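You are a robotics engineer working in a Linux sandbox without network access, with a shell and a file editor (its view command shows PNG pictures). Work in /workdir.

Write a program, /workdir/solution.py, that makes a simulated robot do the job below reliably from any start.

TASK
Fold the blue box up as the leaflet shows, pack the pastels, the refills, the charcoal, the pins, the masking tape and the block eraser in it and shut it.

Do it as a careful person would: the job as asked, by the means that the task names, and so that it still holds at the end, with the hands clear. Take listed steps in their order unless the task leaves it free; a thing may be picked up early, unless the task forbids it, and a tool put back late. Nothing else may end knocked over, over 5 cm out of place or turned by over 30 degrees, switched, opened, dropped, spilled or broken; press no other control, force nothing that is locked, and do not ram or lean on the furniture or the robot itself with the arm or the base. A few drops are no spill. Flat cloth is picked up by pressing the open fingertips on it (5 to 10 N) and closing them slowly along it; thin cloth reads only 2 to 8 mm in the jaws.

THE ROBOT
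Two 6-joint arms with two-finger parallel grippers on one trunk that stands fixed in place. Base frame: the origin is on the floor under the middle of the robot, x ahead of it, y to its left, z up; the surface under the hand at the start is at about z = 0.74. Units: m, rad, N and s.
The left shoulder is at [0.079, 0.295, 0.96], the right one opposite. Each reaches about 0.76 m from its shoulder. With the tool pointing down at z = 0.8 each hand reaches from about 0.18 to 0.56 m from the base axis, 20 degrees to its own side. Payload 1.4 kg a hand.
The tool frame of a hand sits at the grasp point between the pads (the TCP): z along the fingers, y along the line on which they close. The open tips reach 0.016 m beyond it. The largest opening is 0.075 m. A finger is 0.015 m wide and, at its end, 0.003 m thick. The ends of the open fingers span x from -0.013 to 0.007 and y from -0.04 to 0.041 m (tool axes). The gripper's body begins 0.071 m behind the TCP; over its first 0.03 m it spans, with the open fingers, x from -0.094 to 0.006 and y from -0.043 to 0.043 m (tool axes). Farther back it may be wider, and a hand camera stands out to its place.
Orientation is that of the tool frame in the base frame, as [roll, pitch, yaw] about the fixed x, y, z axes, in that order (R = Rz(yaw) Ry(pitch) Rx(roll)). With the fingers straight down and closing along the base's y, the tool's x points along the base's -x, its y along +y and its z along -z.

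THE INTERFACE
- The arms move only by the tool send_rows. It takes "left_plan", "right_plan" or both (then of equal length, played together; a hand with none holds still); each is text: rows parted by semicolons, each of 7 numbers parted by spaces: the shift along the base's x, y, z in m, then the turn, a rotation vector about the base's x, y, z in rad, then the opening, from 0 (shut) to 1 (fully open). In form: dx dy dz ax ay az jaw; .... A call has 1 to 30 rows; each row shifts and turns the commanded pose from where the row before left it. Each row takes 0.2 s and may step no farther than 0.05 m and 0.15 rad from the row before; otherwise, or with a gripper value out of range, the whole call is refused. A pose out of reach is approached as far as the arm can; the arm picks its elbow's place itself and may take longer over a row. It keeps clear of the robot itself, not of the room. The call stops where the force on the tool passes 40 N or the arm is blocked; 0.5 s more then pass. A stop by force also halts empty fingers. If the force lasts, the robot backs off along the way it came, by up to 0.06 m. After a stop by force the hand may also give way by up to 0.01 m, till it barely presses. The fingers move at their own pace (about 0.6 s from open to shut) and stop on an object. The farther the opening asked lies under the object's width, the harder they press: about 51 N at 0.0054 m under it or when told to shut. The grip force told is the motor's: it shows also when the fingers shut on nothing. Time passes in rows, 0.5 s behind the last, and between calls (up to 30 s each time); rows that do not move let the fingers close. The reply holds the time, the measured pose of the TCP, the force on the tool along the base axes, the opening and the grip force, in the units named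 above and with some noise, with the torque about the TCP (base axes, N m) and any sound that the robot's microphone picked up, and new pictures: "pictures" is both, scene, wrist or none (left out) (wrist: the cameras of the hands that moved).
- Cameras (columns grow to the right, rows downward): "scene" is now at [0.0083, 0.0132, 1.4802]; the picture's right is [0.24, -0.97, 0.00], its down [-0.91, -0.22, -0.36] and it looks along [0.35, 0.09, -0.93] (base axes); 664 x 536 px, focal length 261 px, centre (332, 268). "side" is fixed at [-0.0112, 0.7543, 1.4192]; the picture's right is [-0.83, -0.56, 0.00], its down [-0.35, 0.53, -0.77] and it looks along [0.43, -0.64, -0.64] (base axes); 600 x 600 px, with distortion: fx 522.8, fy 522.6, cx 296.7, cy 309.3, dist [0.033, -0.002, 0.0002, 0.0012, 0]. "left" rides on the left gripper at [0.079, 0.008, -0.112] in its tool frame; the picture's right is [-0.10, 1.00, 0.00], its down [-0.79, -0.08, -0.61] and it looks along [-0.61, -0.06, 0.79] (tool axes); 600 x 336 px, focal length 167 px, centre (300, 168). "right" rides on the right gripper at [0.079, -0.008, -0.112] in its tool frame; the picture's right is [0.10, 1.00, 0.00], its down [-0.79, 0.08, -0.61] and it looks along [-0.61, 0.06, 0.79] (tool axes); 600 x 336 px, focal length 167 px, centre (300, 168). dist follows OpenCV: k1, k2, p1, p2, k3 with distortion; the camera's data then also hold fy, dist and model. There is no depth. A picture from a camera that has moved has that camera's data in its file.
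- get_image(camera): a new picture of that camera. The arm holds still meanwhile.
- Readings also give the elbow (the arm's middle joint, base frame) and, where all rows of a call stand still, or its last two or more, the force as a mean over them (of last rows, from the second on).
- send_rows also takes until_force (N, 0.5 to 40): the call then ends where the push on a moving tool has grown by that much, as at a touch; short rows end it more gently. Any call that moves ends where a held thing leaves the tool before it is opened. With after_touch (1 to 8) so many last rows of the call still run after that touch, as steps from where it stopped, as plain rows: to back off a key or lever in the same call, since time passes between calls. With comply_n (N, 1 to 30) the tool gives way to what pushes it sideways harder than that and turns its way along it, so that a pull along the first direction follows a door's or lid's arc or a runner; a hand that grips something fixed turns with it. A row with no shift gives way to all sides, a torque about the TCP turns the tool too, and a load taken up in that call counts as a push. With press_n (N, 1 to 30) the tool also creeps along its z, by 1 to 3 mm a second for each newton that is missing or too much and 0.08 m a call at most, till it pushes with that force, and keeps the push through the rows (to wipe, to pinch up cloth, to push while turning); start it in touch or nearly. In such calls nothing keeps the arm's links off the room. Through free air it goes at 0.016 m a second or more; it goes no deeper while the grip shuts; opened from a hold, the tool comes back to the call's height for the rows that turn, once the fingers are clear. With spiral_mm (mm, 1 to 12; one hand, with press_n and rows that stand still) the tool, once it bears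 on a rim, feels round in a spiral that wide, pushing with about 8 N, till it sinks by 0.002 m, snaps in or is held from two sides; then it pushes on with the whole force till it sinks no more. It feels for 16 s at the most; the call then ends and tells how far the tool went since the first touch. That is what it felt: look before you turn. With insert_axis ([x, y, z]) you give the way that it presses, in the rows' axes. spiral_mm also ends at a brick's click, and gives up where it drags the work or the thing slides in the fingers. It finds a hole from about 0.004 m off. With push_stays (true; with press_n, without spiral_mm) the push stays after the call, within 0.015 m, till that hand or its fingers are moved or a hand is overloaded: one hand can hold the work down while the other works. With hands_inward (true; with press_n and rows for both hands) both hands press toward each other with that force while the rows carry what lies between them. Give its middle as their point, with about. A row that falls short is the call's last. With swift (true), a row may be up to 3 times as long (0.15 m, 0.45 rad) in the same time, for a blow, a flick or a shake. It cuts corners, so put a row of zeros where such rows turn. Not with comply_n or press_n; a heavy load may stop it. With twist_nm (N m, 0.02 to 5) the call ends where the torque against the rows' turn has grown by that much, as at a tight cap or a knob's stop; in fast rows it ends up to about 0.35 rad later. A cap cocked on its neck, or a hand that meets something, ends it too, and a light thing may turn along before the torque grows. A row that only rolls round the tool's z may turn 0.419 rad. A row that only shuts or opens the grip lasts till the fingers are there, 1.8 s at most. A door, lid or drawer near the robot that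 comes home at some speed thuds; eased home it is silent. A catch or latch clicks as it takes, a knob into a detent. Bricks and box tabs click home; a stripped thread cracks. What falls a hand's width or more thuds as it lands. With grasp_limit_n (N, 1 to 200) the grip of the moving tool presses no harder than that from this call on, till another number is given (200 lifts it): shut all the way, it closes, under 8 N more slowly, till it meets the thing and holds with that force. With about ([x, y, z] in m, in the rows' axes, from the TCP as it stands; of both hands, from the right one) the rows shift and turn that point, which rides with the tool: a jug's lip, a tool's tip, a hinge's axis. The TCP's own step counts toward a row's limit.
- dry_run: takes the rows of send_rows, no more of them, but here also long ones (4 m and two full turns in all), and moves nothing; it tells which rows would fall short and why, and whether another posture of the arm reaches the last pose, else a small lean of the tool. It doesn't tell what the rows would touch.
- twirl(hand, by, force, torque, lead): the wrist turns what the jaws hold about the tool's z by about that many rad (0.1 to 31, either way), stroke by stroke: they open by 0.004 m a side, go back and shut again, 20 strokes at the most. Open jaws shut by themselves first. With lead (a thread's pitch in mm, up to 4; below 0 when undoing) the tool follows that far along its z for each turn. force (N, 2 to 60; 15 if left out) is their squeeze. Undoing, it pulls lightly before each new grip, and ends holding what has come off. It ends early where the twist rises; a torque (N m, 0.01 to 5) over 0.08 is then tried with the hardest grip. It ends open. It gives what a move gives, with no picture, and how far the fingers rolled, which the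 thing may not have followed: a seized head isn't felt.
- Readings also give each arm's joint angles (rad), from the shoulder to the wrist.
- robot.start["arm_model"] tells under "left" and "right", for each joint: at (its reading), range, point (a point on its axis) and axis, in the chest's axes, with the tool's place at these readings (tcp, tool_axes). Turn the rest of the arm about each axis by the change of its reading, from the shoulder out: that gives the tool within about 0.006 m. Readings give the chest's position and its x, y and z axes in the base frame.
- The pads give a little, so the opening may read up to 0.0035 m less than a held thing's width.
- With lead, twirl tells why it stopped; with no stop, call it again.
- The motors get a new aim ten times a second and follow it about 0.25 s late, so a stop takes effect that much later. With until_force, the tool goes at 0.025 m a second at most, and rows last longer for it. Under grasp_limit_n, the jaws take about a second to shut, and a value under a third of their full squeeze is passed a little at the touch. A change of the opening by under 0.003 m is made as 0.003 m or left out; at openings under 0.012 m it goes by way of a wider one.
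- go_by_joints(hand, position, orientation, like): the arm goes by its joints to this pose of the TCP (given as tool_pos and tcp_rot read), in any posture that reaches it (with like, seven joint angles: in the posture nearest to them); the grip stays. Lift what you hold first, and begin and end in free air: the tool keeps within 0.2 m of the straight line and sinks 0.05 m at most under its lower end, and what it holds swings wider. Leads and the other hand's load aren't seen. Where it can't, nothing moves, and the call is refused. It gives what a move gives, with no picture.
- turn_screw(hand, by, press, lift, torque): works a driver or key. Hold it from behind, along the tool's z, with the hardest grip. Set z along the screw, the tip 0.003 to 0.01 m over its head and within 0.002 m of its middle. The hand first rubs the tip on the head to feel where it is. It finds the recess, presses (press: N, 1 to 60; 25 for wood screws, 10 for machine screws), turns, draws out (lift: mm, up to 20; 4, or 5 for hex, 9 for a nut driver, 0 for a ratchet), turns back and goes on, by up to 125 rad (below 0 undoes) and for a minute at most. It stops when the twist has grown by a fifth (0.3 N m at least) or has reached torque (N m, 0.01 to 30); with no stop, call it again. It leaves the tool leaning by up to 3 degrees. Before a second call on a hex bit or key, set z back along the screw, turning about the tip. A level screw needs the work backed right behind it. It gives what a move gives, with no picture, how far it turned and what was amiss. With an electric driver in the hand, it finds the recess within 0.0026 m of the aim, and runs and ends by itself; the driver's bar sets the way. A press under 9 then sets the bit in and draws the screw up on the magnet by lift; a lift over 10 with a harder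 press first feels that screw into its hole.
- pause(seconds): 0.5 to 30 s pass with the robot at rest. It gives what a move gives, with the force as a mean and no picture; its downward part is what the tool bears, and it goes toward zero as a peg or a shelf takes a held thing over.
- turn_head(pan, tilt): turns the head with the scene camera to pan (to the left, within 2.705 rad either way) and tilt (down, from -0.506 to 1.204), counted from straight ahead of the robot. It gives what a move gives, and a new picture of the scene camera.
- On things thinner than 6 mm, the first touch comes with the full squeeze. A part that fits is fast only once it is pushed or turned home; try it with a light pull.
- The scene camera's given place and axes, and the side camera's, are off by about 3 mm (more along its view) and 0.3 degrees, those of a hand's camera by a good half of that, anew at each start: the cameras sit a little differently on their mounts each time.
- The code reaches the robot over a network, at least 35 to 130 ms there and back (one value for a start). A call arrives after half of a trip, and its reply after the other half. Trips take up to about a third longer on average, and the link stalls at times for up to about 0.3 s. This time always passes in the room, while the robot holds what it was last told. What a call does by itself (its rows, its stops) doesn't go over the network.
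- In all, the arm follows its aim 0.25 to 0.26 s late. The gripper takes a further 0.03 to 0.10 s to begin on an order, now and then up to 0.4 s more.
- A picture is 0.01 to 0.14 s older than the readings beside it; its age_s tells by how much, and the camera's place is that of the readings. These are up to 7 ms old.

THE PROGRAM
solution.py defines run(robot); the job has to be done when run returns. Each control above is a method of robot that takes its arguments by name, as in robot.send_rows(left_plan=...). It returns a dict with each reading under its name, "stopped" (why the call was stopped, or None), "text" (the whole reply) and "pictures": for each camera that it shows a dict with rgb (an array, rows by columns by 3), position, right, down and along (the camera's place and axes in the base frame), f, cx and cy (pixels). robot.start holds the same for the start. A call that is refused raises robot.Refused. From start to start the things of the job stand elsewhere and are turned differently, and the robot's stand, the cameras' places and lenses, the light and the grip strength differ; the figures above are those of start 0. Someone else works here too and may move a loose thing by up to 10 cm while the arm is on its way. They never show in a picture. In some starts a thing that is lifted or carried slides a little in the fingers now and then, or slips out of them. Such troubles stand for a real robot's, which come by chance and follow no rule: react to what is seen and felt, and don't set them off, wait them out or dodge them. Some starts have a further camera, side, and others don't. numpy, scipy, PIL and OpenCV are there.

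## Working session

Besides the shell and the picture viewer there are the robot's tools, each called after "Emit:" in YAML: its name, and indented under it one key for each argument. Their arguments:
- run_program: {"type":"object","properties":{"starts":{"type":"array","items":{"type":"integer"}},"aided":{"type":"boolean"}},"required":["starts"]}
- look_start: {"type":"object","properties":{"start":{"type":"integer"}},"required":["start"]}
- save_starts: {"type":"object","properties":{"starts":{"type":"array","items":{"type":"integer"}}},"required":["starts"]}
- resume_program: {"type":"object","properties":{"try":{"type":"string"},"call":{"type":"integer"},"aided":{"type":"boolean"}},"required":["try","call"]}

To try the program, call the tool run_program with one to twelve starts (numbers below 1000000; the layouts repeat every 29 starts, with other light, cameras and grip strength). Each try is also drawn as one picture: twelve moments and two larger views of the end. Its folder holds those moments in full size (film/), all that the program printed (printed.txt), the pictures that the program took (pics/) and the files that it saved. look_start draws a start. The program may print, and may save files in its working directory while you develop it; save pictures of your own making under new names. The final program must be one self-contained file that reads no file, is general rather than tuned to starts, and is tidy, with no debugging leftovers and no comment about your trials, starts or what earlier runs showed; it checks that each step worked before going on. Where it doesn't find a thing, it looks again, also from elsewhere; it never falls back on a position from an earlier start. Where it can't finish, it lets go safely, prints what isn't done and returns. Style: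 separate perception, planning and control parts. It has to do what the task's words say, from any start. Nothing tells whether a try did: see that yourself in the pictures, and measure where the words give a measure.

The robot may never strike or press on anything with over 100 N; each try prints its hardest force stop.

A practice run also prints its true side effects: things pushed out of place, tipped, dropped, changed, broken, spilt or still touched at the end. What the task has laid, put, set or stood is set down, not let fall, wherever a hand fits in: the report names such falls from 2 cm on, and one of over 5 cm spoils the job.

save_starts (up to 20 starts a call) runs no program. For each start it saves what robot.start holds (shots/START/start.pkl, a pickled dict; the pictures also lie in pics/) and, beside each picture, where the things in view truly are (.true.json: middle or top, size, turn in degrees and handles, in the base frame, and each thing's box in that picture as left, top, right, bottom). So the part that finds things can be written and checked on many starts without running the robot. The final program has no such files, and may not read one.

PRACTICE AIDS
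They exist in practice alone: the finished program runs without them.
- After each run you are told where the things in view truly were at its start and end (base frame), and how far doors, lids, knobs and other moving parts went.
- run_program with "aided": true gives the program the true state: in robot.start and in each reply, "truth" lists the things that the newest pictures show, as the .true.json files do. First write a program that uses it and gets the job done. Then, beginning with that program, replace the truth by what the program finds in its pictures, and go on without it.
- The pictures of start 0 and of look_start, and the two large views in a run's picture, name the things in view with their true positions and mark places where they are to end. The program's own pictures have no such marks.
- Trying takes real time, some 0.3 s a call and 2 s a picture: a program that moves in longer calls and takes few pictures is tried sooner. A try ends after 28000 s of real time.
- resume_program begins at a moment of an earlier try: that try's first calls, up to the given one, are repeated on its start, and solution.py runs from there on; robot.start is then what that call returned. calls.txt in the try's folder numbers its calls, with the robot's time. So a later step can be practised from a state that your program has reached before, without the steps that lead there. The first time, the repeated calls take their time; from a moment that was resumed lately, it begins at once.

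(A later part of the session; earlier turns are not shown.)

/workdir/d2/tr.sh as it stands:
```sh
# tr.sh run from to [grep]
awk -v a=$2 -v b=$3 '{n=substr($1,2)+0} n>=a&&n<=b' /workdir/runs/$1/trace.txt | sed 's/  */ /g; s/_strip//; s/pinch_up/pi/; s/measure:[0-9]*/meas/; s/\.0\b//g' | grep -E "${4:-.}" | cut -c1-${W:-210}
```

```bash
cd /workdir; sed -n 1,480p src/e_planning.py
```

```text
# ======================================================================================
# Planning
# ======================================================================================

class Waypoint(NamedTuple):
    """A pose of the tool, its opening, and the load that its point `at` puts on the work."""
    pose: np.ndarray
    gap: float
    force: np.ndarray = ZERO
    at: np.ndarray = TIP
    moment: np.ndarray = ZERO

    def shifted(self, u=0, v=0, z=0):
        return Waypoint(frame(origin=(u, v, z)) @ self.pose, self.gap, at=self.at)

    def opened(self, gap):
        return self._replace(gap=gap)

    def on(self, box):
        """From the box frame to the base frame."""
        turn = box.pose[:3, :3]
        return self._replace(pose=box.pose @ self.pose, force=turn @ self.force,
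                             moment=turn @ self.moment)

    @property
    def wrench(self):
        return np.r_[self.force, np.cross(self.pose[:3, :3] @ self.at, self.force) + self.moment]


def hand_at(point, yaw=0, tilt=0, roll=0, gap=0, force=ZERO, at=TIP, moment=ZERO):
    """The tool with its point `at` on a point; the fingers lean by tilt toward the yaw."""
    turn, at = about(Z, yaw) @ about(Y, -tilt) @ about(X, roll) @ DOWN, np.array(at, float)
    return Waypoint(frame(turn, point - turn @ at), gap, np.array(force, float), at, moment)


PARKED = {hand: Waypoint(frame(DOWN, (250, 450 * SIDE[hand], 1000)), OPEN) for hand in HANDS}
HOVER = 72          # height from which the fingertips come down, over the walls


# ---- the ways to do each fold, in the box frame --------------------------------------

@dataclass
class Way:
    """One way to do a step.  Its cost is in mm of clearance that it is worth giving up."""
    hand: str
    cost: float

    def keys(self):
        """Waypoints that stand for the whole motion."""
        raise NotImplementedError

    def partner_keys(self):
        """What the other hand does meanwhile, key by key."""
        return []

    def footing(self):
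        """Points that need the table under them."""
        return np.empty((0, 3))

    def brinks(self):
        """Points that may be over the table or beyond it, but not right at its edge."""
        return np.empty((0, 3))


@dataclass
class Straddle(Way):
    """The fingers stand on either side of a panel; sense tells which one is outside."""
    name: str
    angle: float
    offset: float
    sense: int

    def __post_init__(self):
        self.panel = PANELS[self.name]
        self.origin = np.r_[self.panel.hinge, 0] + self.offset * self.panel.axis
        self.yaw = self.panel.outward - 90 * self.sense
        self.span = self.panel.depth * cos(self.angle)


@dataclass
class Pinch(Straddle):
    """Lifts a flat panel: one finger presses inside its crease, the other takes up its edge."""
    roll: float
    INSET, PRESS, DRAW, LEVEL = 7, 23, 6, -3.2

    def pose(self, inset, height, gap, roll, opening, press=0, share=0):
        back = 3 * (roll > 0)
        point = self.origin - (inset + back * cos(roll)) * self.panel.across + height * Z
        inner = np.array([0, -self.sense * (gap / 2 + back), TIP[2]])
        waypoint = hand_at(point, self.yaw, 0, self.sense * roll, opening, -press * Z, inner)
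        return waypoint._replace(at=inner + self.sense * gap * share * Y)

    def above(self):
        return self.pose(10, HOVER, OPEN, 0, OPEN)

    def lowered(self, height, press=0):
        gap = self.INSET + self.span + 9
        return self.pose(self.INSET, height, gap, self.LEVEL, gap, press, 0.45)

    def drawing(self, waypoint):
        """With a pull that bears the outer finger harder on the edge."""
        return waypoint._replace(force=waypoint.force - self.DRAW * self.panel.across)

    def shut(self):
        return self.drawing(self.pose(self.INSET - 1, CARD, self.INSET + self.span - 1, self.LEVEL, 0,
                                      self.PRESS, 0.45))

    def inset(self, tool, gap):
        return (self.origin - apply(tool, [0, -self.sense * gap / 2, TIP[2]])) @ self.panel.across

    def rolling(self, inset, gap):
        return [self.drawing(self.pose(inset, CARD, gap, roll, 0, self.PRESS - 3))
                for roll in np.linspace(0, self.roll, 10)]

    def leaving(self, inset, gap, held):
        """The fingers open wide only once the lower one is off the card."""
        return [self.pose(inset, 6, gap + 10, self.roll, held + 7)] * 3 + [
            self.pose(inset, 8, gap + 20, self.roll, OPEN), self.pose(15, 14, OPEN, 0, OPEN), self.above()]

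    def keys(self):
        return [self.above(), self.lowered(CARD), self.leaving(self.INSET, self.span + 7, 0)[3]]

    def footing(self):
        return np.array([self.origin - 4 * self.panel.across])

    def brinks(self):
        return np.array([self.origin + (self.span + 3) * self.panel.across])


@dataclass
class Sweep(Straddle):
    """Bends a lifted panel over, to a peak from which it springs back to upright."""
    tilt: float
    peak: float
    GAP = 45

    def pose(self, out, height, force=ZERO):
        at = [TIP_CORNER[0] * (self.tilt > 0), self.sense * self.GAP / 2, TIP[2]]
        return hand_at(self.origin + out * self.panel.across + height * Z, self.yaw, self.tilt, 0,
                       self.GAP, force, at)

    def at_angle(self, angle, effort=1):
        depth, across = self.panel.depth, self.panel.across
        moment = effort * crease_moment(self.name, angle, self.angle)
        if angle <= 90:
            lap = np.interp(angle, [40, 70], [min(11, depth * sin(self.angle) + 0.5), 11])
            push = max(5 * effort, moment / depth / max(sin(angle), 0.6))
            return self.pose(depth * cos(angle) + CARD / 2 * sin(angle),
                             CARD / 2 + depth * sin(angle) - lap, -push * across)
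        radius = depth - 11
        if self.name in SIDES:      # far over, the ears' feet bear on the flat walls
            moment += effort * np.interp(angle, [130, 145], [0, 150])
        return self.pose(radius * cos(angle) + CARD / 2 * sin(angle),
                         CARD / 2 * (1 - cos(angle)) + radius * sin(angle),
                         moment / radius * (cos(angle) * Z - sin(angle) * across))

    def beside(self, off, up):
        return self.at_angle(self.angle).shifted(*(off * self.panel.across + up * Z))

    def above(self):
        return self.pose(self.span + 14, HOVER)

    def stages(self):
        """The angles on the way: up to about upright, well beyond, and to the peak."""
        angles = np.r_[np.arange(self.angle + 6, 50, 6), np.linspace(max(52, self.angle), self.peak, 10)]
        return [part for part in np.split(angles, np.searchsorted(angles, (100, 125))) if len(part)]

    def urged(self, angle, extra):
        """With an extra push across the crease."""
        waypoint = self.at_angle(angle)
        return waypoint._replace(force=waypoint.force - extra * sin(angle) * self.panel.across)

    def lag(self, tool, angle):
        waypoint = self.at_angle(angle)
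        return (apply(tool, waypoint.at) - apply(waypoint.pose, waypoint.at)) @ self.panel.across

    def leaving(self):
        return [self.at_angle(angle, max(0, (angle - 90) / (self.peak - 89)))
                for angle in np.arange(self.peak, 89, -22)] + [self.pose(20, HOVER)]

    def keys(self):
        return [self.above(), self.beside(14, 0), self.at_angle(90), self.at_angle(self.peak)]


@dataclass
class EarTurn(Way):
    """Takes an ear of an upright side wall from above and turns it in; first is the hand's turn."""
    name: str
    angle: float
    wall: float
    first: float
    peak: float
    GAP, HEIGHT = 50, 28

    def pose(self, turn, gap, height=HEIGHT, place=None):
        hinge = PANELS[self.name].hinge
        side, end = np.sign(hinge)
        way = direction(end * (90 + side * (turn if place is None else place)))
        point = np.array([side * PANELS["far"].hinge[0], hinge[1]]) + (42 if side > 0 else 37) * way
        return hand_at(np.r_[point, height], end * (90 + side * turn) + 180 * (side > 0), gap=gap)

    def around(self, height=HEIGHT):
        lean = 30 * cos(self.wall) * np.sign(PANELS[self.name].hinge[0])
        return self.pose(self.first, self.GAP, height, self.angle).shifted(u=lean)

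    def turning(self, start, end):
        return [self.pose(turn, 0) for turn in np.linspace(start, end, int(abs(end - start) / 6) + 2)[1:]]

    def keys(self):
        return [self.around(HOVER), self.around(), self.pose(90, 22, HOVER)] + [
            self.pose(turn, 0) for turn in np.linspace(self.first, self.peak, 6)]


STRIP_FOOT = np.array([PANELS["front"].hinge[1], CARD / 2])


def is_raised(strip):
    return strip[0] > 12 or sum(strip) > 55


def strip_point(angles, beyond):
    """(v, z) on the middle plane of the front strip, beyond the inner wall's crease or before it."""
    front, top, inner = (direction(180 - total) for total in np.cumsum(angles))
    return (STRIP_FOOT + PANELS["front"].depth * front
            + (PANELS["top"].depth + min(beyond, 0)) * top + max(beyond, 0) * inner)


@dataclass
class Crack(Way):
    """Takes up the front strip and bends its two close creases, one after the other.

    Card goes on bending where it has once given way.  So the jaws hold the inner crease
    straight, with their tips at the upper one, while that one is bent.
    """
    angles: tuple
    tilt: float
    OFFSET, WEDGE, LOOSE, HELD = -15, 43, 25, 16
    UPRIGHT, LEANING, FLATTENED = (82, 0, 0), (58, 35, 0), (76, 0, 12)

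    def pose(self, point, slope, gap=0, moment=0, force=(0, 0)):
        """The tip of the outer finger on a point."""
        at = [TIP_CORNER[0] if self.tilt else TIP[0], (CARD - max(gap, CARD)) / 2, TIP[2]]
        turn = about(X, 90 - slope) @ about(Y, -self.tilt) @ DOWN
        return Waypoint(frame(turn, np.r_[self.OFFSET, point] - turn @ at), gap, np.r_[0, force],
                        np.array(at), -moment * X)

    def along(self, angles, beyond, gap=0, moment=None):
        """With a moment in the crease that is bent, and that of the front wall's own crease."""
        spring = np.clip(6 * (angles[0] - 42), -150, 220)
        push = 0 if moment is None else (spring - moment) / (48 + max(beyond, 0))
        return self.pose(strip_point(angles, beyond), sum(angles), gap, moment or 0,
                         push * direction(90 - angles[0]))

    def bending(self, start, end, beyond, moment):
        count = int(abs(np.subtract(end, start)).max() / 10) + 2
        return [self.along(angles, beyond, 0, moment) for angles in np.linspace(start, end, count)[1:]]

    @property
    def taken(self):
        """The strip's angles when it is first gripped."""
        return (20, 20, 50) if is_raised(self.angles) else (58, 3, 26)

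    def approach(self):
        """Two waypoints in free air, then those that bring the inner wall between the fingers."""
        edge = strip_point(self.angles, PANELS["inner"].depth)
        if is_raised(self.angles):
            outside = min(edge[0], strip_point(self.angles, 0)[0]) - 15
            return [self.pose((outside, z), 90, OPEN) for z in (edge[1] + 30, edge[1] + 10, 42)] + [
                self.along(self.taken, self.HELD, 20, -100)]
        under = min(16, (edge[1] - 5.5) / sin(self.WEDGE))
        tip = edge + under * direction(-self.WEDGE)
        return [self.pose(tip + shift, self.WEDGE, self.LOOSE) for shift in ((-25, 50), (-14, 1), (-2, 0))] + [
            self.along(angles, beyond, self.LOOSE, -120) for angles, beyond in (
                ((8, 5, 32), 41 - under), ((30, 6, 28), 25), ((55, 5, 25), 20), ((66, 3, 24), 16))] + [
            self.along(self.taken, self.HELD, 14, -60)]

    def regripping(self):
        """The outer finger goes round the kink, and sets the front wall up from below."""
        return [self.pose(point, slope, gap) for point, slope, gap in (
            ((-125, 58), 75, 42), ((-141, 46), 65, 48), ((-138, 11), 52, 48), ((-115, 10), 50, 48))] + [
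            self.along((front, 0, 0), -12, gap, moment)
            for front, gap, moment in ((50, 40, 0), (65, 28, -40), (82, 17, -60))]

    @staticmethod
    def beyond(tool):
        """How far the fingertips are beyond the inner crease of the straight strip."""
        return length(apply(tool, TIP)[1:] - STRIP_FOOT) - PANELS["front"].depth - PANELS["top"].depth

    @staticmethod
    def bend(tool):
        """By how much the strip is bent between its foot and the fingers."""
        return heading(apply(tool, TIP)[1:] - STRIP_FOOT) - heading(-tool[1:3, 2])

    def keys(self):
        return self.approach() + self.regripping()[2::2] + [
            self.along((16, 8, 104), self.HELD), self.along((16, 112, 0), -6),
            self.along((76, 48, 0), -6), self.along((60, 55, 0), 55, 37)]


@dataclass
class Tuck(Way):
    """Rolls the front wall up and its inner wall over, and presses the tabs into the floor."""
    tilt: float
    OFFSET, ROLL = -8, 57

    def pose(self, point, gap, roll, force=(0, 0)):
        """The leading finger on a point."""
        return hand_at(np.r_[self.OFFSET, point], 0, self.tilt, roll, gap, np.r_[0, force], [0, gap / 2, TIP[2]])

    def behind(self, point, push=0):
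        """The trailing finger on a point."""
        return self.pose(point + OPEN * direction(self.ROLL), OPEN, self.ROLL, (push, 0))

    def over(self, total):
        """The leading finger on the inner wall, the three creases adding up to a total."""
        push, press = (np.interp(total, [158, 180, 205, 230], values) for values in ([5, 4, 3, 1], [0, -3, -4, -4]))
        point = (-69, 52) + 33 * direction(180 - total) + CARD / 2 * direction(270 - total)
        span = point - (-77, 32)
        roll = np.clip(heading(span), 0, self.ROLL)
        return self.pose(point, span[0] / cos(roll), roll, (push, press))

    def clamp(self, height, press=0):
        return self.pose((-66, height), 9.5, -1, (0, -press)).opened(0)

    def start(self):
        return self.behind((-140, 14))

    def raising(self):
        return [self.behind(point, push) for point, push in (
            ((-114, 13), 0), ((-99, 23), 2), ((-88, 31), 4), ((-77, 34), 5))]

    def rolling(self):
        return [self.over(total) for total in np.linspace(130, 230, 6)] + [
            self.pose((-51, 16), 25, -1), self.pose((-56, 13), 19.5, -1)]

    def keys(self):
        return [self.start().shifted(0, -10, 50), self.start(), *self.raising(), *self.rolling()[::2],
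                self.clamp(86)]


@dataclass
class WallPress(Way):
    """Presses on the top of the front wall with the shut fingers."""
    offset: float
    tilt: float

    def pose(self, height=50, press=0):
        return hand_at([self.offset, -69.5, height], 0, self.tilt, 0, 0, -press * Z)

    def keys(self):
        return [self.pose(HOVER + 20), self.pose()]


@dataclass
class WallGrip(Way):
    """Takes an upright wall from above."""
    name: str
    offset: float
    sense: int
    tilt: float

    def pose(self, height=27, gap=0):
        panel = PANELS[self.name]
        middle = np.r_[panel.hinge, height] + self.offset * panel.axis
        middle -= 3.3 * (self.name == "front") * panel.across
        return hand_at(middle, panel.outward - 90 * self.sense, self.tilt, gap=gap)

    def keys(self):
        return [self.pose(HOVER, 48), self.pose()]


@dataclass
class Drag(Way):
    """Both hands press on the flat blank, far apart."""
    offset: float
    turn: float
    SPOTS = {"left": 225, "right": -100}

    def pair(self, height=CARD, press=0):
        return [hand_at([self.offset, self.SPOTS[hand], height], self.turn - 22 * SIDE[hand], 10, 0, 15,
                        -press * Z, TIP_CORNER) for hand in HANDS]

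    def keys(self):
        return [self.pair(HOVER)[0], self.pair()[0]]

    def partner_keys(self):
        return [self.pair(HOVER)[1], self.pair()[1]]

    def footing(self):
        return np.array([[self.offset - 10, v, 0] for v in self.SPOTS.values()])


def lid_point(back, lid, along, flap=0, down=0, out=0):
    """(v, z) so far along the lid, then down the flap, then off the outer face."""
    return (np.array([PANELS["back"].hinge[1], CARD / 2]) + 47.1 * direction(back)
            + along * direction(back + lid) + down * direction(back + lid + flap)
            + out * direction(back + lid + flap - 90))


@dataclass
class LidWay(Way):
    """The left hand works on the lid, from behind; the right hand holds the front wall."""
    back: float
    lid: float
    flap: float
    tilt: float
    MIDDLE, LID = -5, PANELS["lid"].depth

    def holding(self, height=27, gap=0, force=(0, 0), moment=0):
        """The moment presses the back of the floor on the table."""
        return hand_at([self.MIDDLE, -70.8, height], gap=gap, force=np.r_[0, force], moment=-moment * X)

    def partner_keys(self):
        return [self.holding(HOVER + 12, 35)] + [self.holding()] * (len(self.keys()) - 1)


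@dataclass
class LidLift(LidWay):
    """Takes the flap and lifts the lid with the back wall, pulling the two into line."""

    def pose(self, back, down=21, gap=0, lift=0):
        rise = back - self.back
        flap = self.flap - min(0.5 * rise, 15)
        point = lid_point(back, self.lid, self.LID + min(0.3 * rise, 8) * (lift > 0), flap, down)
        return hand_at(np.r_[self.MIDDLE, point], 0, self.tilt, back + self.lid + flap - 90, gap,
                       np.r_[0, lift * direction(back + 90)])

    def keys(self):
        return [self.pose(self.back, 75, 30), self.pose(self.back), self.pose(25), self.pose(50),
                self.pose(24, 65, 30)]


@dataclass
class LidPush(LidWay):
    """Pushes the lifted lid up from below till the back wall stands."""

    def pose(self, back, off=0, push=0):
        slope = max(back, 48)
        point = (lid_point(back, self.lid, self.LID, out=CARD / 2) - 22 * direction(slope)
                 + off * direction(slope - 90))
        return hand_at(np.r_[self.MIDDLE, point], 0, self.tilt, -58, 0,
                       np.r_[0, push * direction(back + 90)], [0, -3, TIP[2]])

    def keys(self):
        return [self.pose(self.back, 30).shifted(0, 25, 45), self.pose(self.back, 30),
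                self.pose(60), self.pose(94), self.pose(48, 25).shifted(0, 30, 30)]


@dataclass
class LidClose(LidWay):
    """The left hand spans lid and back wall; the right one holds against it, then guides the flap."""
    ROLL, AJAR = 66, 68

    def spanning(self, back, lid, push=0, slant=0, off=12, out=0, brace=0):
        """The leading finger on the lid, the trailing one so far off the back wall."""
        lid = max(lid, self.lid)
        point = lid_point(back, lid, np.interp(lid, [30, 60], [48, 56]), out=CARD / 2 + out)
        trail = np.array([75.5 + off, 32]) - point
        if back < 90:
            gap, roll = min(OPEN, (point[1] - 36) / 0.92), self.ROLL
        elif length(trail) < OPEN:
            gap, roll = length(trail), min(self.ROLL, -heading(trail))
        else:
            gap, roll = OPEN, min(self.ROLL, np.arccos(min(trail[0] / OPEN, 1)) / DEG)
        force = np.r_[0, push * direction(90 + back + lid + slant)] - brace * Y
        at = [0, -gap / 2 - np.interp(back + lid + roll, [170, 185], [3, 0]), TIP[2]]
        return hand_at(np.r_[self.MIDDLE, point], 0, self.tilt, -roll, gap, force, at)

    def backstop(self, roll, push, off=0):
        return hand_at([self.MIDDLE, -75.5 - off, 30 + roll / 7], 0, self.tilt, roll, 30, push * Y,
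                       [TIP[0], -15, TIP[2]])

    def pointing(self, point, force=(0, 0)):
        return hand_at(np.r_[self.MIDDLE, point], 0, self.tilt, self.ROLL, 0, np.r_[0, force])

    def on_flap(self, lid, flap, push, down, out=2):
        return self.pointing(lid_point(90, lid, self.LID, flap, down, out), push * direction(180 + lid + flap))

    def start(self):
        return self.spanning(self.back, self.lid, out=15).shifted(0, 60, 40)
```

```bash
cd /workdir; sed -n 480,915p src/e_planning.py
```

```text
        return self.spanning(self.back, self.lid, out=15).shifted(0, 60, 40)

    def raising(self):
        """(left, right) waypoints till the lid leans over the box."""
        backs = np.linspace(min(self.back, 85), 90, 6)
        return [(self.spanning(back, 0, (back - backs[0]) / 20), self.holding(force=(hold, -8)))
                for back, hold in zip(backs, (0, 0, 0, 1, 1, 2))] + [
            (self.spanning(90, lid, push), self.holding(force=(hold, -8)))
            for lid, push, hold in ((12, 4, 3), (22, 6, 4), (30, 6.5, 4))]

    def handing_over(self):
        return [(self.spanning(90, 30, 6.5), self.holding(force=(4, 0)))] + [
            (self.spanning(90, lid, 6.5), self.backstop(roll, 4))
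            for lid, roll in ((30, 10), (33, 25), (36, 40), (38, 55))]

    def lowering(self):
        return [(self.spanning(90, lid, push, slant, off), self.backstop(55, hold))
                for lid, push, slant, off, hold in ((45, 6.5, 3, 10, 3), (52, 6, 6, 7, 2),
                                                    (60, 5, 8, 6, 1.5), (self.AJAR, 4.5, 10, 5, 1))]

    def withdrawing(self):
        return [self.backstop(55, 0, 6), self.backstop(55, 0, 35), self.pointing((-120, 86))]

    def ready(self):
        return self.spanning(90, self.AJAR, 4.5, 10, 1), self.on_flap(self.AJAR, self.flap, 0, 24, 15)

    def tucking(self):
        stages = [(self.AJAR, push, flap, bend, down) for push, flap, bend, down in zip(
            (4, 3, 3, 3.5), np.linspace(self.flap, 110, 4), (0, 1.5, 3.5, 5.5), (28, 26, 24, 22))]
        stages += [(72, 5, 108, 5.5, 21), (77, 5, 106, 6, 18)]
        return [(self.spanning(90, lid, push, 10, 1, brace=0.88 * bend), self.on_flap(lid, flap, bend, down))
                for lid, push, flap, bend, down in stages]

    def pressing(self):
        return [(self.spanning(90, 81, 5, 5, 1, brace=4), self.on_flap(81, 100, 5, 12)),
                (self.spanning(90, 84, 5, 0, 1), self.pointing((-85, 62))),
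                (self.spanning(90, 90, 9, 0, 1), self.pointing((-95, 70)))]

    def _pairs(self):
        return ([(self.start(), self.holding(HOVER + 12, 35))] + self.raising()[::4] + self.handing_over()[2::2]
                + [(self.lowering()[-1][0], right) for right in self.withdrawing()]
                + self.tucking()[3::2] + self.pressing()[::2])

    def keys(self):
        return [left for left, _ in self._pairs()]

    def partner_keys(self):
        return [right for _, right in self._pairs()]


@dataclass
class Grasp(Way):
    """Takes an item from above.  Spare: by how much the fingers open wider than it."""
    item: Item
    spot: np.ndarray
    turn: float
    tilt: float
    roll: float
    spare: float
    MIDDLE = (-1.5, 0, 12)

    @property
    def width(self):
        return self.item.size[0 if self.turn % 180 else 1]

    def pose(self, spare):
        """A rolled hand goes lower, so that its upper finger gets hold as well."""
        gap = min(self.width + spare, OPEN)
        waypoint = hand_at(ZERO, self.turn, self.tilt, self.roll, gap, at=self.MIDDLE)
        tips = apply(waypoint.pose, np.r_[finger_points(gap, 1, [0]), finger_points(gap, -1, [0])])
        lift = np.clip(8 - self.width * abs(sin(self.roll)), 0, 4.5) - tips[:, 2].min()
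        return waypoint._replace(pose=self.spot @ waypoint.shifted(z=lift).pose)

    def above(self):
        return self.pose(OPEN).shifted(z=HOVER - 12)

    def keys(self):
        return [self.above(), self.pose(self.spare)]


@dataclass
class Stow(Way):
    """Sets a grasped item down in its slot; one that hangs askew pivots flat between the pads."""
    grasp: Grasp
    turn: float
    tilt: float

    def pose(self, height=0, spare=7):
        lying = replace(self.grasp, spot=self.grasp.item.home, turn=self.turn, tilt=self.tilt, roll=0)
        return lying.pose(spare).shifted(z=height)

    def keys(self):
        return [self.pose(HOVER), self.pose()]


def lid_ways(kind, angles, tilts):
    return [kind("left", abs(tilt - tilts[0]) / 2, angles["back"], angles["lid"], angles["flap"], tilt)
            for tilt in tilts]


def pinches(name, angles):
    """A rolled hand comes low, so it had better lean away from the panels that stand."""
    stride, found = PANELS[name].width / 4 if name in SIDES else 15, slabs([angles])
    ways = [Pinch(hand, 2 * abs(k) + 44 - roll, name, max(angles[name], 0), k * stride, sense, roll)
            for hand in HANDS for k in (0, -1, 1) for sense in (1, -1) for roll in (44, 37)]
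    gaps = [off_card(apply(way.rolling(way.INSET, way.span)[-1].pose, PALM), found) for way in ways]
    return [replace(way, cost=way.cost + max(24 - gap, 0)) for way, gap in zip(ways, gaps)]


def sweeps(name, angle, peak):
    stride = PANELS[name].width / 4 if name in SIDES else 15
    return [Sweep(hand, abs(k) + tilt / 10, name, angle, k * stride, sense, tilt, peak)
            for hand in HANDS for k in (0, -1, 1) for sense in (1, -1) for tilt in (0, 12, 25)]


def ear_turns(name, angles, peak):
    angle, wall = angles[name], angles[PANELS[name].parent]
    return [EarTurn(hand, lead / 8, name, angle, wall, max(angle, 0) + lead, peak)
            for hand in HANDS for lead in range(0, 49, 8)]


def cracks(angles):
    return [Crack(hand, tilt / 2, angles, tilt) for hand in HANDS for tilt in (0, 10)]


def tucks():
    return [Tuck(hand, abs(tilt - 10) / 4, tilt) for hand in HANDS for tilt in (10, 0, 20)]


def wall_presses(offset):
    return [WallPress(hand, tilt / 2, offset, tilt) for hand in HANDS for tilt in (0, 10)]


def grips_to_slide(box):
    names = [side for side in SIDES if box.angles[side] > 72] + ["front"] * is_locked(box.angles)
    if not names:
        return [Drag("left", abs(offset + 30) / 20, offset, -box.yaw / 2) for offset in (-60, -30, 0, 30)]
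    return [WallGrip(hand, abs(offset) / 20 + tilt / 10 + 3 * (name in SIDES), name, offset, sense, tilt)
            for name in names for hand in HANDS for offset in (0, -35, 35) for sense in (1, -1)
            for tilt in (0, 15)]


def is_locked(angles):
    """Only its tabs keep the front wall upright."""
    return bool(angles["front"] > 83)


def is_inside(spot):
    return bool((abs(spot[:2, 3]) < (95, 70)).all())


def offset(item, spot, other):
    """By how much an item has shifted and turned between two spots."""
    turn = 0 if item.round else abs(wrap(heading(spot[:2, 0]) - heading(other[:2, 0]), 180))
    return length(spot[:2, 3] - other[:2, 3]), turn


def is_clear(item, spot):
    """Whether an item in the box leaves room for the lid's wings and flap."""
    extent = np.full(2, item.size[0] / 2) if item.round else abs(spot[:2, :2]) @ item.size[:2] / 2
    return bool((abs(spot[:2, 3] - (0, 1.5)) + extent < (87.5, 61.5)).all())


def is_stowed(item, spot):
    """Whether it leaves room for the other items as well."""
    points = lattice(*(np.linspace(-size / 2, size / 2, 21) for size in item.size[:2]), [0])
    points = apply(spot, points[item.outside(*points.T[:2]) < 0.1])[:, :2]
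    return (is_clear(item, spot) and abs(spot[1, 3] - item.slot[1]) < 7
            and all(other.outside(*(points - other.slot).T).min() > 0 for other in ITEMS if other != item))


# ---- room ----------------------------------------------------------------------------

AMPLE = 20          # clearance beyond which more is no better
NO_ROOM = -99.0


def slabs(shapes):
    """The panels that stand off the table in any of these shapes: (frames, centres, half sizes)."""
    found = []
    for angles in shapes:
        for name, fold in panel_frames(angles).items():
            if fold[2, 2] < 0.98 or fold[2, 3] > 6 or name == "flap":
                corners = np.array(PANELS[name].outline)
                found.append((invert(fold), np.r_[corners.min(0) + corners.max(0), CARD] / 2,
                              np.r_[np.ptp(corners, axis=0), CARD] / 2))
    return found


def off_card(points, found, radii=0):
    return np.min([(length(np.maximum(abs(apply(fold, points) - centre) - half, 0)) - radii).min(-1)
                   for fold, centre, half in found], axis=0)


def off_things(waypoint, found):
    """How near the hand comes to any of these slabs."""
    fingers = [finger_points(waypoint.gap, side, range(0, 73, 4)) for side in (1, -1)]
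    return off_card(apply(waypoint.pose, np.vstack([HAND_BODY] + fingers)), found)


def off_trunk(balls):
    """From the platform that carries the arms."""
    return (length(np.maximum(balls[..., [0, 2]] - (170, 868), 0)) - RADII).min(-1)


def apart(balls, others):
    squares = ((balls ** 2).sum(-1)[..., None] + (others ** 2).sum(-1)[..., None, :]
               - 2 * balls @ others.swapaxes(-1, -2))
    return (np.sqrt(abs(squares)) - RADII - RADII[:, None]).min((-1, -2))


def reach(chain, poses, gaps):
    """The room that an arm has at each of these poses, and its balls."""
    angles, miss = chain.solve(poses)
    balls = arm_balls(chain, angles, gaps)
    room = np.minimum(150 * chain.slack(angles), off_trunk(balls) + 4)
    return np.where(miss < 0.5, room, NO_ROOM), balls


def poses_of(waypoints):
    return np.array([w.pose for w in waypoints]), np.array([w.gap for w in waypoints], float)


@dataclass
class Plan:
    score: float = NO_ROOM
    room: float = NO_ROOM
    box: Box = None             # where the box has to lie
    way: Way = None
    hold: Waypoint = None       # of the other hand, which presses the box on the table
    grip: Way = None            # by which the box is slid there


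class Planner:
    """Chooses where the box lies, which hand does what, and how the arms get there."""
    STATION = np.array([375, -75, 0])

    def __init__(self, belief, ground):
        self.chains = {hand: belief.true_chain(hand) for hand in HANDS}
        self.box, self.ground = belief.box, ground

    def arrange(self, ways, shapes=(), spots=(), press=0, moves=0):
        """The best of these ways, with a hold on one of the spots if there are any.

        The more often the box has been moved for it, the less room will do.
        """
        best = self._best([self.box], [None], [0], ways, shapes, spots, press)
        if best.room >= (12, 7, 3, NO_ROOM)[moves]:
            return best
        moved = self._best(*self._places(), ways, shapes, spots, press)
        return max(best, moved, key=lambda plan: plan.score)

    def _best(self, boxes, grips, costs, ways, shapes, spots, press):
        best = Plan()
        if not boxes:
            return best
        places = np.array([box.pose for box in boxes])
        rooms, balls = zip(*(self._room_of(way, places) for way in ways))
        rooms = np.minimum(rooms, AMPLE)
        charges = np.add.outer([way.cost for way in ways], costs)
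        holds = self._holds(spots, press, shapes) if len(spots) else None
        reached = {}
        for flat in np.argsort(charges - rooms, axis=None)[:400]:
            w, p = np.unravel_index(flat, rooms.shape)
            room, hold, charge = rooms[w, p], None, charges[w, p]
            if room - charge <= best.score:
                break
            if holds:
                key = (OTHER[ways[w].hand], p)
                if key not in reached:
                    reached[key] = self._reach_holds(key[0], places[p], holds, shapes)
                own, own_balls, index = reached[key]
                if not len(index):
                    continue
                own = np.minimum(own, apart(own_balls[:, None], balls[w][p]).min(1) - 6).clip(None, room)
                choice = np.argmax(own - holds[1][index])
                room, hold, charge = own[choice], holds[0][index[choice]], charge + holds[1][index[choice]]
            if room - charge > best.score:
                best = Plan(room - charge, room, boxes[p], ways[w], hold, grips[p])
        return best

    def _room_of(self, way, places):
        poses, gaps = poses_of(way.keys())
        room, balls = reach(self.chains[way.hand], places[:, None] @ poses, gaps)
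        if way.partner_keys():
            others, other_gaps = poses_of(way.partner_keys())
            other, other_balls = reach(self.chains[OTHER[way.hand]], places[:, None] @ others, other_gaps)
            room = np.min([room, other, apart(balls, other_balls) - 6], axis=0)
        room = room.min(1)
        points = np.vstack([apply(pose, finger_points(gap, side, (0, 20)))
                            for pose, gap in zip(poses, gaps) for side in (1, -1)])
        for low, spare in ((points[points[:, 2] < 8], 8), (points[points[:, 2] < 26], 24)):
            room = np.minimum(room, self.ground.room(apply(places, low)).min(1, initial=AMPLE) + spare)
        footing, brinks = (apply(places, points)[..., 0] - self.ground.edge
                           for points in (way.footing(), way.brinks()))
        return np.c_[room, 1.5 * np.c_[footing, abs(brinks)] - 6].min(1), balls

    @staticmethod
    def _holds(spots, press, shapes):
        """Waypoints that press on the spots, what each costs, and its room among the panels."""
        choices = lattice(range(len(spots)), range(-140, 141, 20), (0, 12, 22, 32, 42))
        holds = [hand_at(np.r_[spots[int(k)], CARD], yaw, tilt, 0, 15, -press * Z, TIP_CORNER)
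                 for k, yaw, tilt in choices]
        room = 2 * off_card(apply(poses_of(holds)[0], hand_points(15)), slabs(shapes)) + 4
        keep = room > 8
        return list(itertools.compress(holds, keep)), (choices @ [0.4, 0, 0.05])[keep], room[keep]

    def _reach_holds(self, hand, place, holds, shapes):
        poses = poses_of(holds[0])[0]
        room, balls = reach(self.chains[hand], place @ poses, 15)
        index = np.flatnonzero((room > 4) & (apply(place @ poses, TIP)[:, 0] > self.ground.edge + 15))
        if not len(index):
            return room[index], balls[index], index
        above = reach(self.chains[hand], frame(origin=HOVER * Z) @ place @ poses[index], 15)[0]
        links = off_card(apply(invert(place), balls[index, 8:]), slabs(shapes), RADII[8:])
        return np.min([room[index], holds[2][index], above + 6, 2 * links + 4], axis=0), balls[index], index

    def _places(self):
        """Where the box can be slid to: the boxes, the grips for it, and what each costs."""
        here = np.array([self.box.x, self.box.y, self.box.yaw])
        places = lattice(range(335, 476, 10), range(-195, 76, 15), range(-40, 41, 8))
        places = places[places[:, 0] > self.ground.edge + 65]
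        outline = mark_places(self.box.placed(0, 0, 0), np.arange(0, len(MARK_PANEL), 3))[0] - TABLE * Z
        outline = outline[outline[:, 2] < 24]
        least = min(10, self.ground.room(apply(self.box.pose, outline)).min())
        tight = np.zeros(len(places))
        for share in (1, 0.5, 0.25, 0.75, 0.12):
            poses = np.array([self.box.placed(*(here + share * (place - here))).pose for place in places])
            points = apply(poses.reshape(-1, 4, 4), outline)
            tight = np.maximum(tight, (10 if share == 1 else least) - self.ground.room(points).min(1))
            keep = (tight < 10) & (points[..., 0].max(1) < self.ground.limit + 5)
            places, tight = places[keep], tight[keep]
        boxes = [self.box.placed(*place) for place in places]
        poses = np.array([box.pose for box in [self.box] + boxes])
        grips = [grip for grip in grips_to_slide(self.box) if self._room_of(grip, poses[:1])[0][0] > 4]
        if not grips or not boxes:
            return [], [], []
        rooms = np.array([self._room_of(grip, poses)[0] for grip in grips])
        rooms = np.minimum(rooms[:, 1:], rooms[:, :1]).clip(None, AMPLE)
        choice = (rooms - [[grip.cost] for grip in grips]).argmax(0)
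        costs = 3 + 1.2 * tight + length((places - self.STATION) * [1, 1, 3]) / 25
        good = np.flatnonzero(rooms[choice, np.arange(len(boxes))] > 4)
        return [boxes[k] for k in good], [grips[choice[k]] for k in good], costs[good]

    def stows(self, item, spots):
        """The ways to put an item in its slot, each with its best grasp.  Spots: of all, in the box frame."""
        found = slabs([self.box.angles]) + [
            (invert(spot), other.size[2] / 2 * Z, np.array(other.size) / 2)
            for other, spot in spots.items() if other != item]
        turns = range(0, 360, 30 if item.round else 90 if item.size[0] < OPEN - 18 else 180)
        ways = []
        for hand in HANDS:
            grasps = self._grasps(hand, item, spots[item], turns, found)
            for turn, tilt in lattice(turns, (0, 10, 20, 30)):
                fitting = [(grasp.cost + (grasp.tilt - tilt) ** 2 / 80, k) for k, grasp in enumerate(grasps)
                           if (item.round or (grasp.turn - turn) % 180 == 0) and abs(grasp.tilt - tilt) <= 30]
                if fitting:
                    cost, best = min(fitting)
                    way = Stow(hand, cost, grasps[best], turn, tilt)
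                    ways.append(replace(way, cost=cost + 3 * max(5 - off_things(way.pose(), found), 0)))
        return sorted(ways, key=lambda way: way.cost)[:30]

    def _grasps(self, hand, item, spot, turns, found):
        rolls = [0] if item.round else [0, *lattice((1, -1), (4, 8, 12, 15, 18, 21)).prod(1)]
        grasps = [Grasp(hand, abs(tilt) / 8 + abs(roll) / 2 + (22 - spare) / 3, item, spot, turn, tilt, roll, spare)
                  for turn, tilt, roll, spare in lattice(turns, (-20, -10, 0, 10, 20, 28, 35), rolls, (22, 10))]
        poses, gaps = poses_of([key for grasp in grasps for key in grasp.keys()])
        rooms = reach(self.chains[hand], self.box.pose @ poses, gaps)[0].reshape(-1, 2).min(1)
        usable = []
        for grasp, room in zip(itertools.compress(grasps, rooms > 3), rooms[rooms > 3]):
            free = off_things(grasp.pose(grasp.spare), found)
            if free > 1.5:
                usable.append(replace(grasp, cost=grasp.cost + max(12 - room, 0) / 2 + 2 * max(7 - free, 0)))
        return usable

    def route(self, hand, postures, goal, gap):
        """Joint angles by way of which an arm gets to a goal through free air."""
        chain, start = self.chains[hand], postures[hand][0]
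        other = arm_balls(self.chains[OTHER[hand]], *postures[OTHER[hand]])
        found, body = slabs([self.box.angles]), hand_points(max(gap, postures[hand][1]))
        to_box, parked = invert(self.box.pose), chain.solve(PARKED[hand].pose)[0]

        def room(angles):
            points, balls = apply(to_box @ chain.forward(angles)[0], body), arm_balls(chain, angles, gap)
            return np.min([off_card(points, found), off_card(apply(to_box, balls[:, 8:]), found, RADII[8:]),
                           points[..., 2].min(-1) - 25, off_trunk(balls), apart(balls, other),
                           200 * chain.slack(angles) + 5])

        def raised(angles, by):
            return chain.solve(frame(origin=by * Z) @ chain.forward(angles)[0], angles)[0]

        def worth(nodes):
            path = np.vstack([np.linspace(a, b, 14) for a, b in zip([start] + nodes, nodes)])
            return min(room(path) + 2, room(np.array([start, goal])), AMPLE) - len(nodes)

        lifts = [([], [])] + [([raised(start, by)], [raised(goal, by)]) for by in (50, 110)]
        return max((up + via + down + [goal] for via in ([], [parked]) for up, down in lifts), key=worth)

    def overlooks(self, x, y):
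        """For each hand that can: (hand, waypoint) from which a place on the table shows."""
        found, results, target = slabs([self.box.angles]), [], np.array([x, y, TABLE + HOVER + 25])
        for hand, chain in self.chains.items():
            points = [hand_at(target, chain.bearing(target), tilt, gap=OPEN) for tilt in (0, 15, 30)]
            poses = poses_of(points)[0]
            usable = ((reach(chain, poses, OPEN)[0] > 10)
                      & (off_card(apply(invert(self.box.pose) @ poses, hand_points(OPEN)), found) > 15))
            results += [(hand, waypoint) for waypoint in itertools.compress(points, usable)][:1]
        return results

    def lookouts(self, names, cameras):
        """For each hand that can: (worth, hand, waypoint) from which the creases' angles show best."""
        columns = [3 + CREASES.index(name) for name in names]
        carried = np.flatnonzero(CARRIED[MARK_PANEL][:, np.array(columns) - 3].any(1))
        target = mark_places(self.box, carried)[0].mean(0)
        found, to_box, results = slabs([self.box.angles]), invert(self.box.pose), []
        for hand, (camera, free) in cameras.items():
            chain = self.chains[hand]
            choices = lattice((-50, -25, 0, 25, 50), (0, 20, 40), (45, 85))
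            points = [hand_at(target, chain.bearing(target) + turn, tilt, gap=OPEN, at=(12, 0, TIP[2] + off))
                      for turn, tilt, off in choices]
            points = [w.shifted(z=max(0, TABLE + HOVER - apply(w.pose, TIP)[2])) for w in points]
            poses = poses_of(points)[0]
            usable = ((reach(chain, poses, OPEN)[0] > 12)
                      & (off_card(apply(to_box @ poses, hand_points(OPEN)), found) > 20))
            ranked = []
            for waypoint in itertools.compress(points, usable):
                seeing = replace(camera, pose=waypoint.pose @ camera.pose)
                marks = visible_marks(seeing, free, self.box)
                slopes = mark_slopes(seeing, self.box, marks.index, marks.normal)[2][:, columns]
                ranked.append((np.log((slopes ** 2).sum(0) + 0.01).mean(), hand, waypoint))
            results += [max(ranked, key=lambda entry: entry[0])] if ranked else []
        return sorted(results, key=lambda entry: -entry[0])
```

```bash
cd /workdir; cat runs/093_start100/printed.txt | cut -c1-1500; W=200 bash d2/tr.sh 093_start100 0 75
```

```text
| 0@12 pi:16/12 sw:120/70 | 1@44 pi:13 pi:24 sw:82 sw:83 | 2@121 pi:12 pi:22/25 | 3@143 tu:83 | 4@162 tu:84 | 5@182 [Trouble right hand out of reach, approached as far as the arm can] tu:0 [Trouble right hand out of reach, approached as far as the arm can] tu:0/16 [Trouble right hand out of reach, approached as far as the arm can] tu:0/16 [Trouble right hand out of reach, approached as far as the arm can] tu:0/16 [Trouble right hand out of reach, approached as far as the arm can] tu:0/16 FAILED t=568 cpu=22
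#3 see get_ready:2418 s 320/326 box 417,-105,-13 (err -6.5,-3.5,-0.1) 
#6 see get_ready:2434 l+r 559/576 box 418,-104,-13 (err -6.3,-2.3,0.1) 
#9 see get_ready:2434 l+r 355/363 box 417,-105,-13 (err -7.2,-2.7,0.2) 
#12 see get_ready:2434 l+r 241/279 box 417,-105,-13 (err -7.3,-2.9,0.2) 
#12 STEP 0 raise the near side wall
#12 Pinch near room 20 hand=right cost=7 offset=0 sense=1 roll=37 
#15 see pi:2506 r 202/213 box 418,-103,-13 (err -6,-1.3,0.1) 
#18 touch pi:2508 r 2.2 -> 0.5 mount [-1. -0.1 -1.7] F 17
#26 see meas l 127/163 box 422,-106,-13 (err -12.2,-1,-0.6) nea=16/12 s0.89
#26 => @12 pi ('near',) box 422,-106,-13 (err -12.2,-1,-0.6) nea=16/12
#26 Sweep near room 20 hand=right cost=1 offset=-36 sense=1 tilt=0 peak=149 hold 0,150 
#28 see prepare:2495 l 175/175 box 425,-108,-13 (err -8.8,-2.8,-0.7) 
#30 touch prepare:2495 l -0.1 -> -0 mount [ 0.5 -0.6 -3.4] F 8
#33 see sweep_over:2527 r 186/218 box 428,-107,-13 (err -6.4,-1.7,-0.5) 
#38 lag near 149: 1.1
#44 see meas l 183/259 box 445,-112,-6 (err -1.5,-4.7,2) nea=120/70 s0.63
#44 => @26 sweep_over ('near', 149, 5) box 445,-112,-6 (err -1.5,-4.7,2) nea=120/70
#44 STEP 1 raise the far side wall
#44 Pinch far room 20 hand=right cost=0 offset=0 sense=-1 roll=44 -> 375,-105,0 by WallGrip
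#47 see slide:2472 r 108/245 box 445,-112,-6 (err -1.5,-4.7,2) !nea=120/70 
#47 see slide:2472 r 167/172 box 442,-109,-8 (err -4,-1.6,0.3) 
#53 see slide:2480 r 176/181 box 376,-106,-1 (err -6.3,-0.3,-0.5) 
#53 Pinch far room 20 hand=right cost=0 offset=0 sense=1 roll=44 
#56 see pi:2506 r 161/161 box 376,-108,-1 (err -6.5,-2.3,-0.6) 
#58 touch pi:2508 r -1.1 -> -0.2 mount [-0.7 -0.2 -2.1] F 6
#66 see meas l 156/182 box 361,-110,-1 (err -6.1,-3.4,0.7) far=13/13 s0.84
#66 => @44 pi ('far',) box 361,-110,-1 (err -6.1,-3.4,0.7) far=13/13
#66 Pinch far room 20 hand=right cost=0 offset=0 sense=1 roll=44 
#69 see pi:2506 r 148/153 box 360,-110,-2 (err -7.2,-2.6,0.3) 
#71 touch pi:2508 r -0.5 -> -0.1 mount [-0.9 -0.2 -1.8] F 8
```

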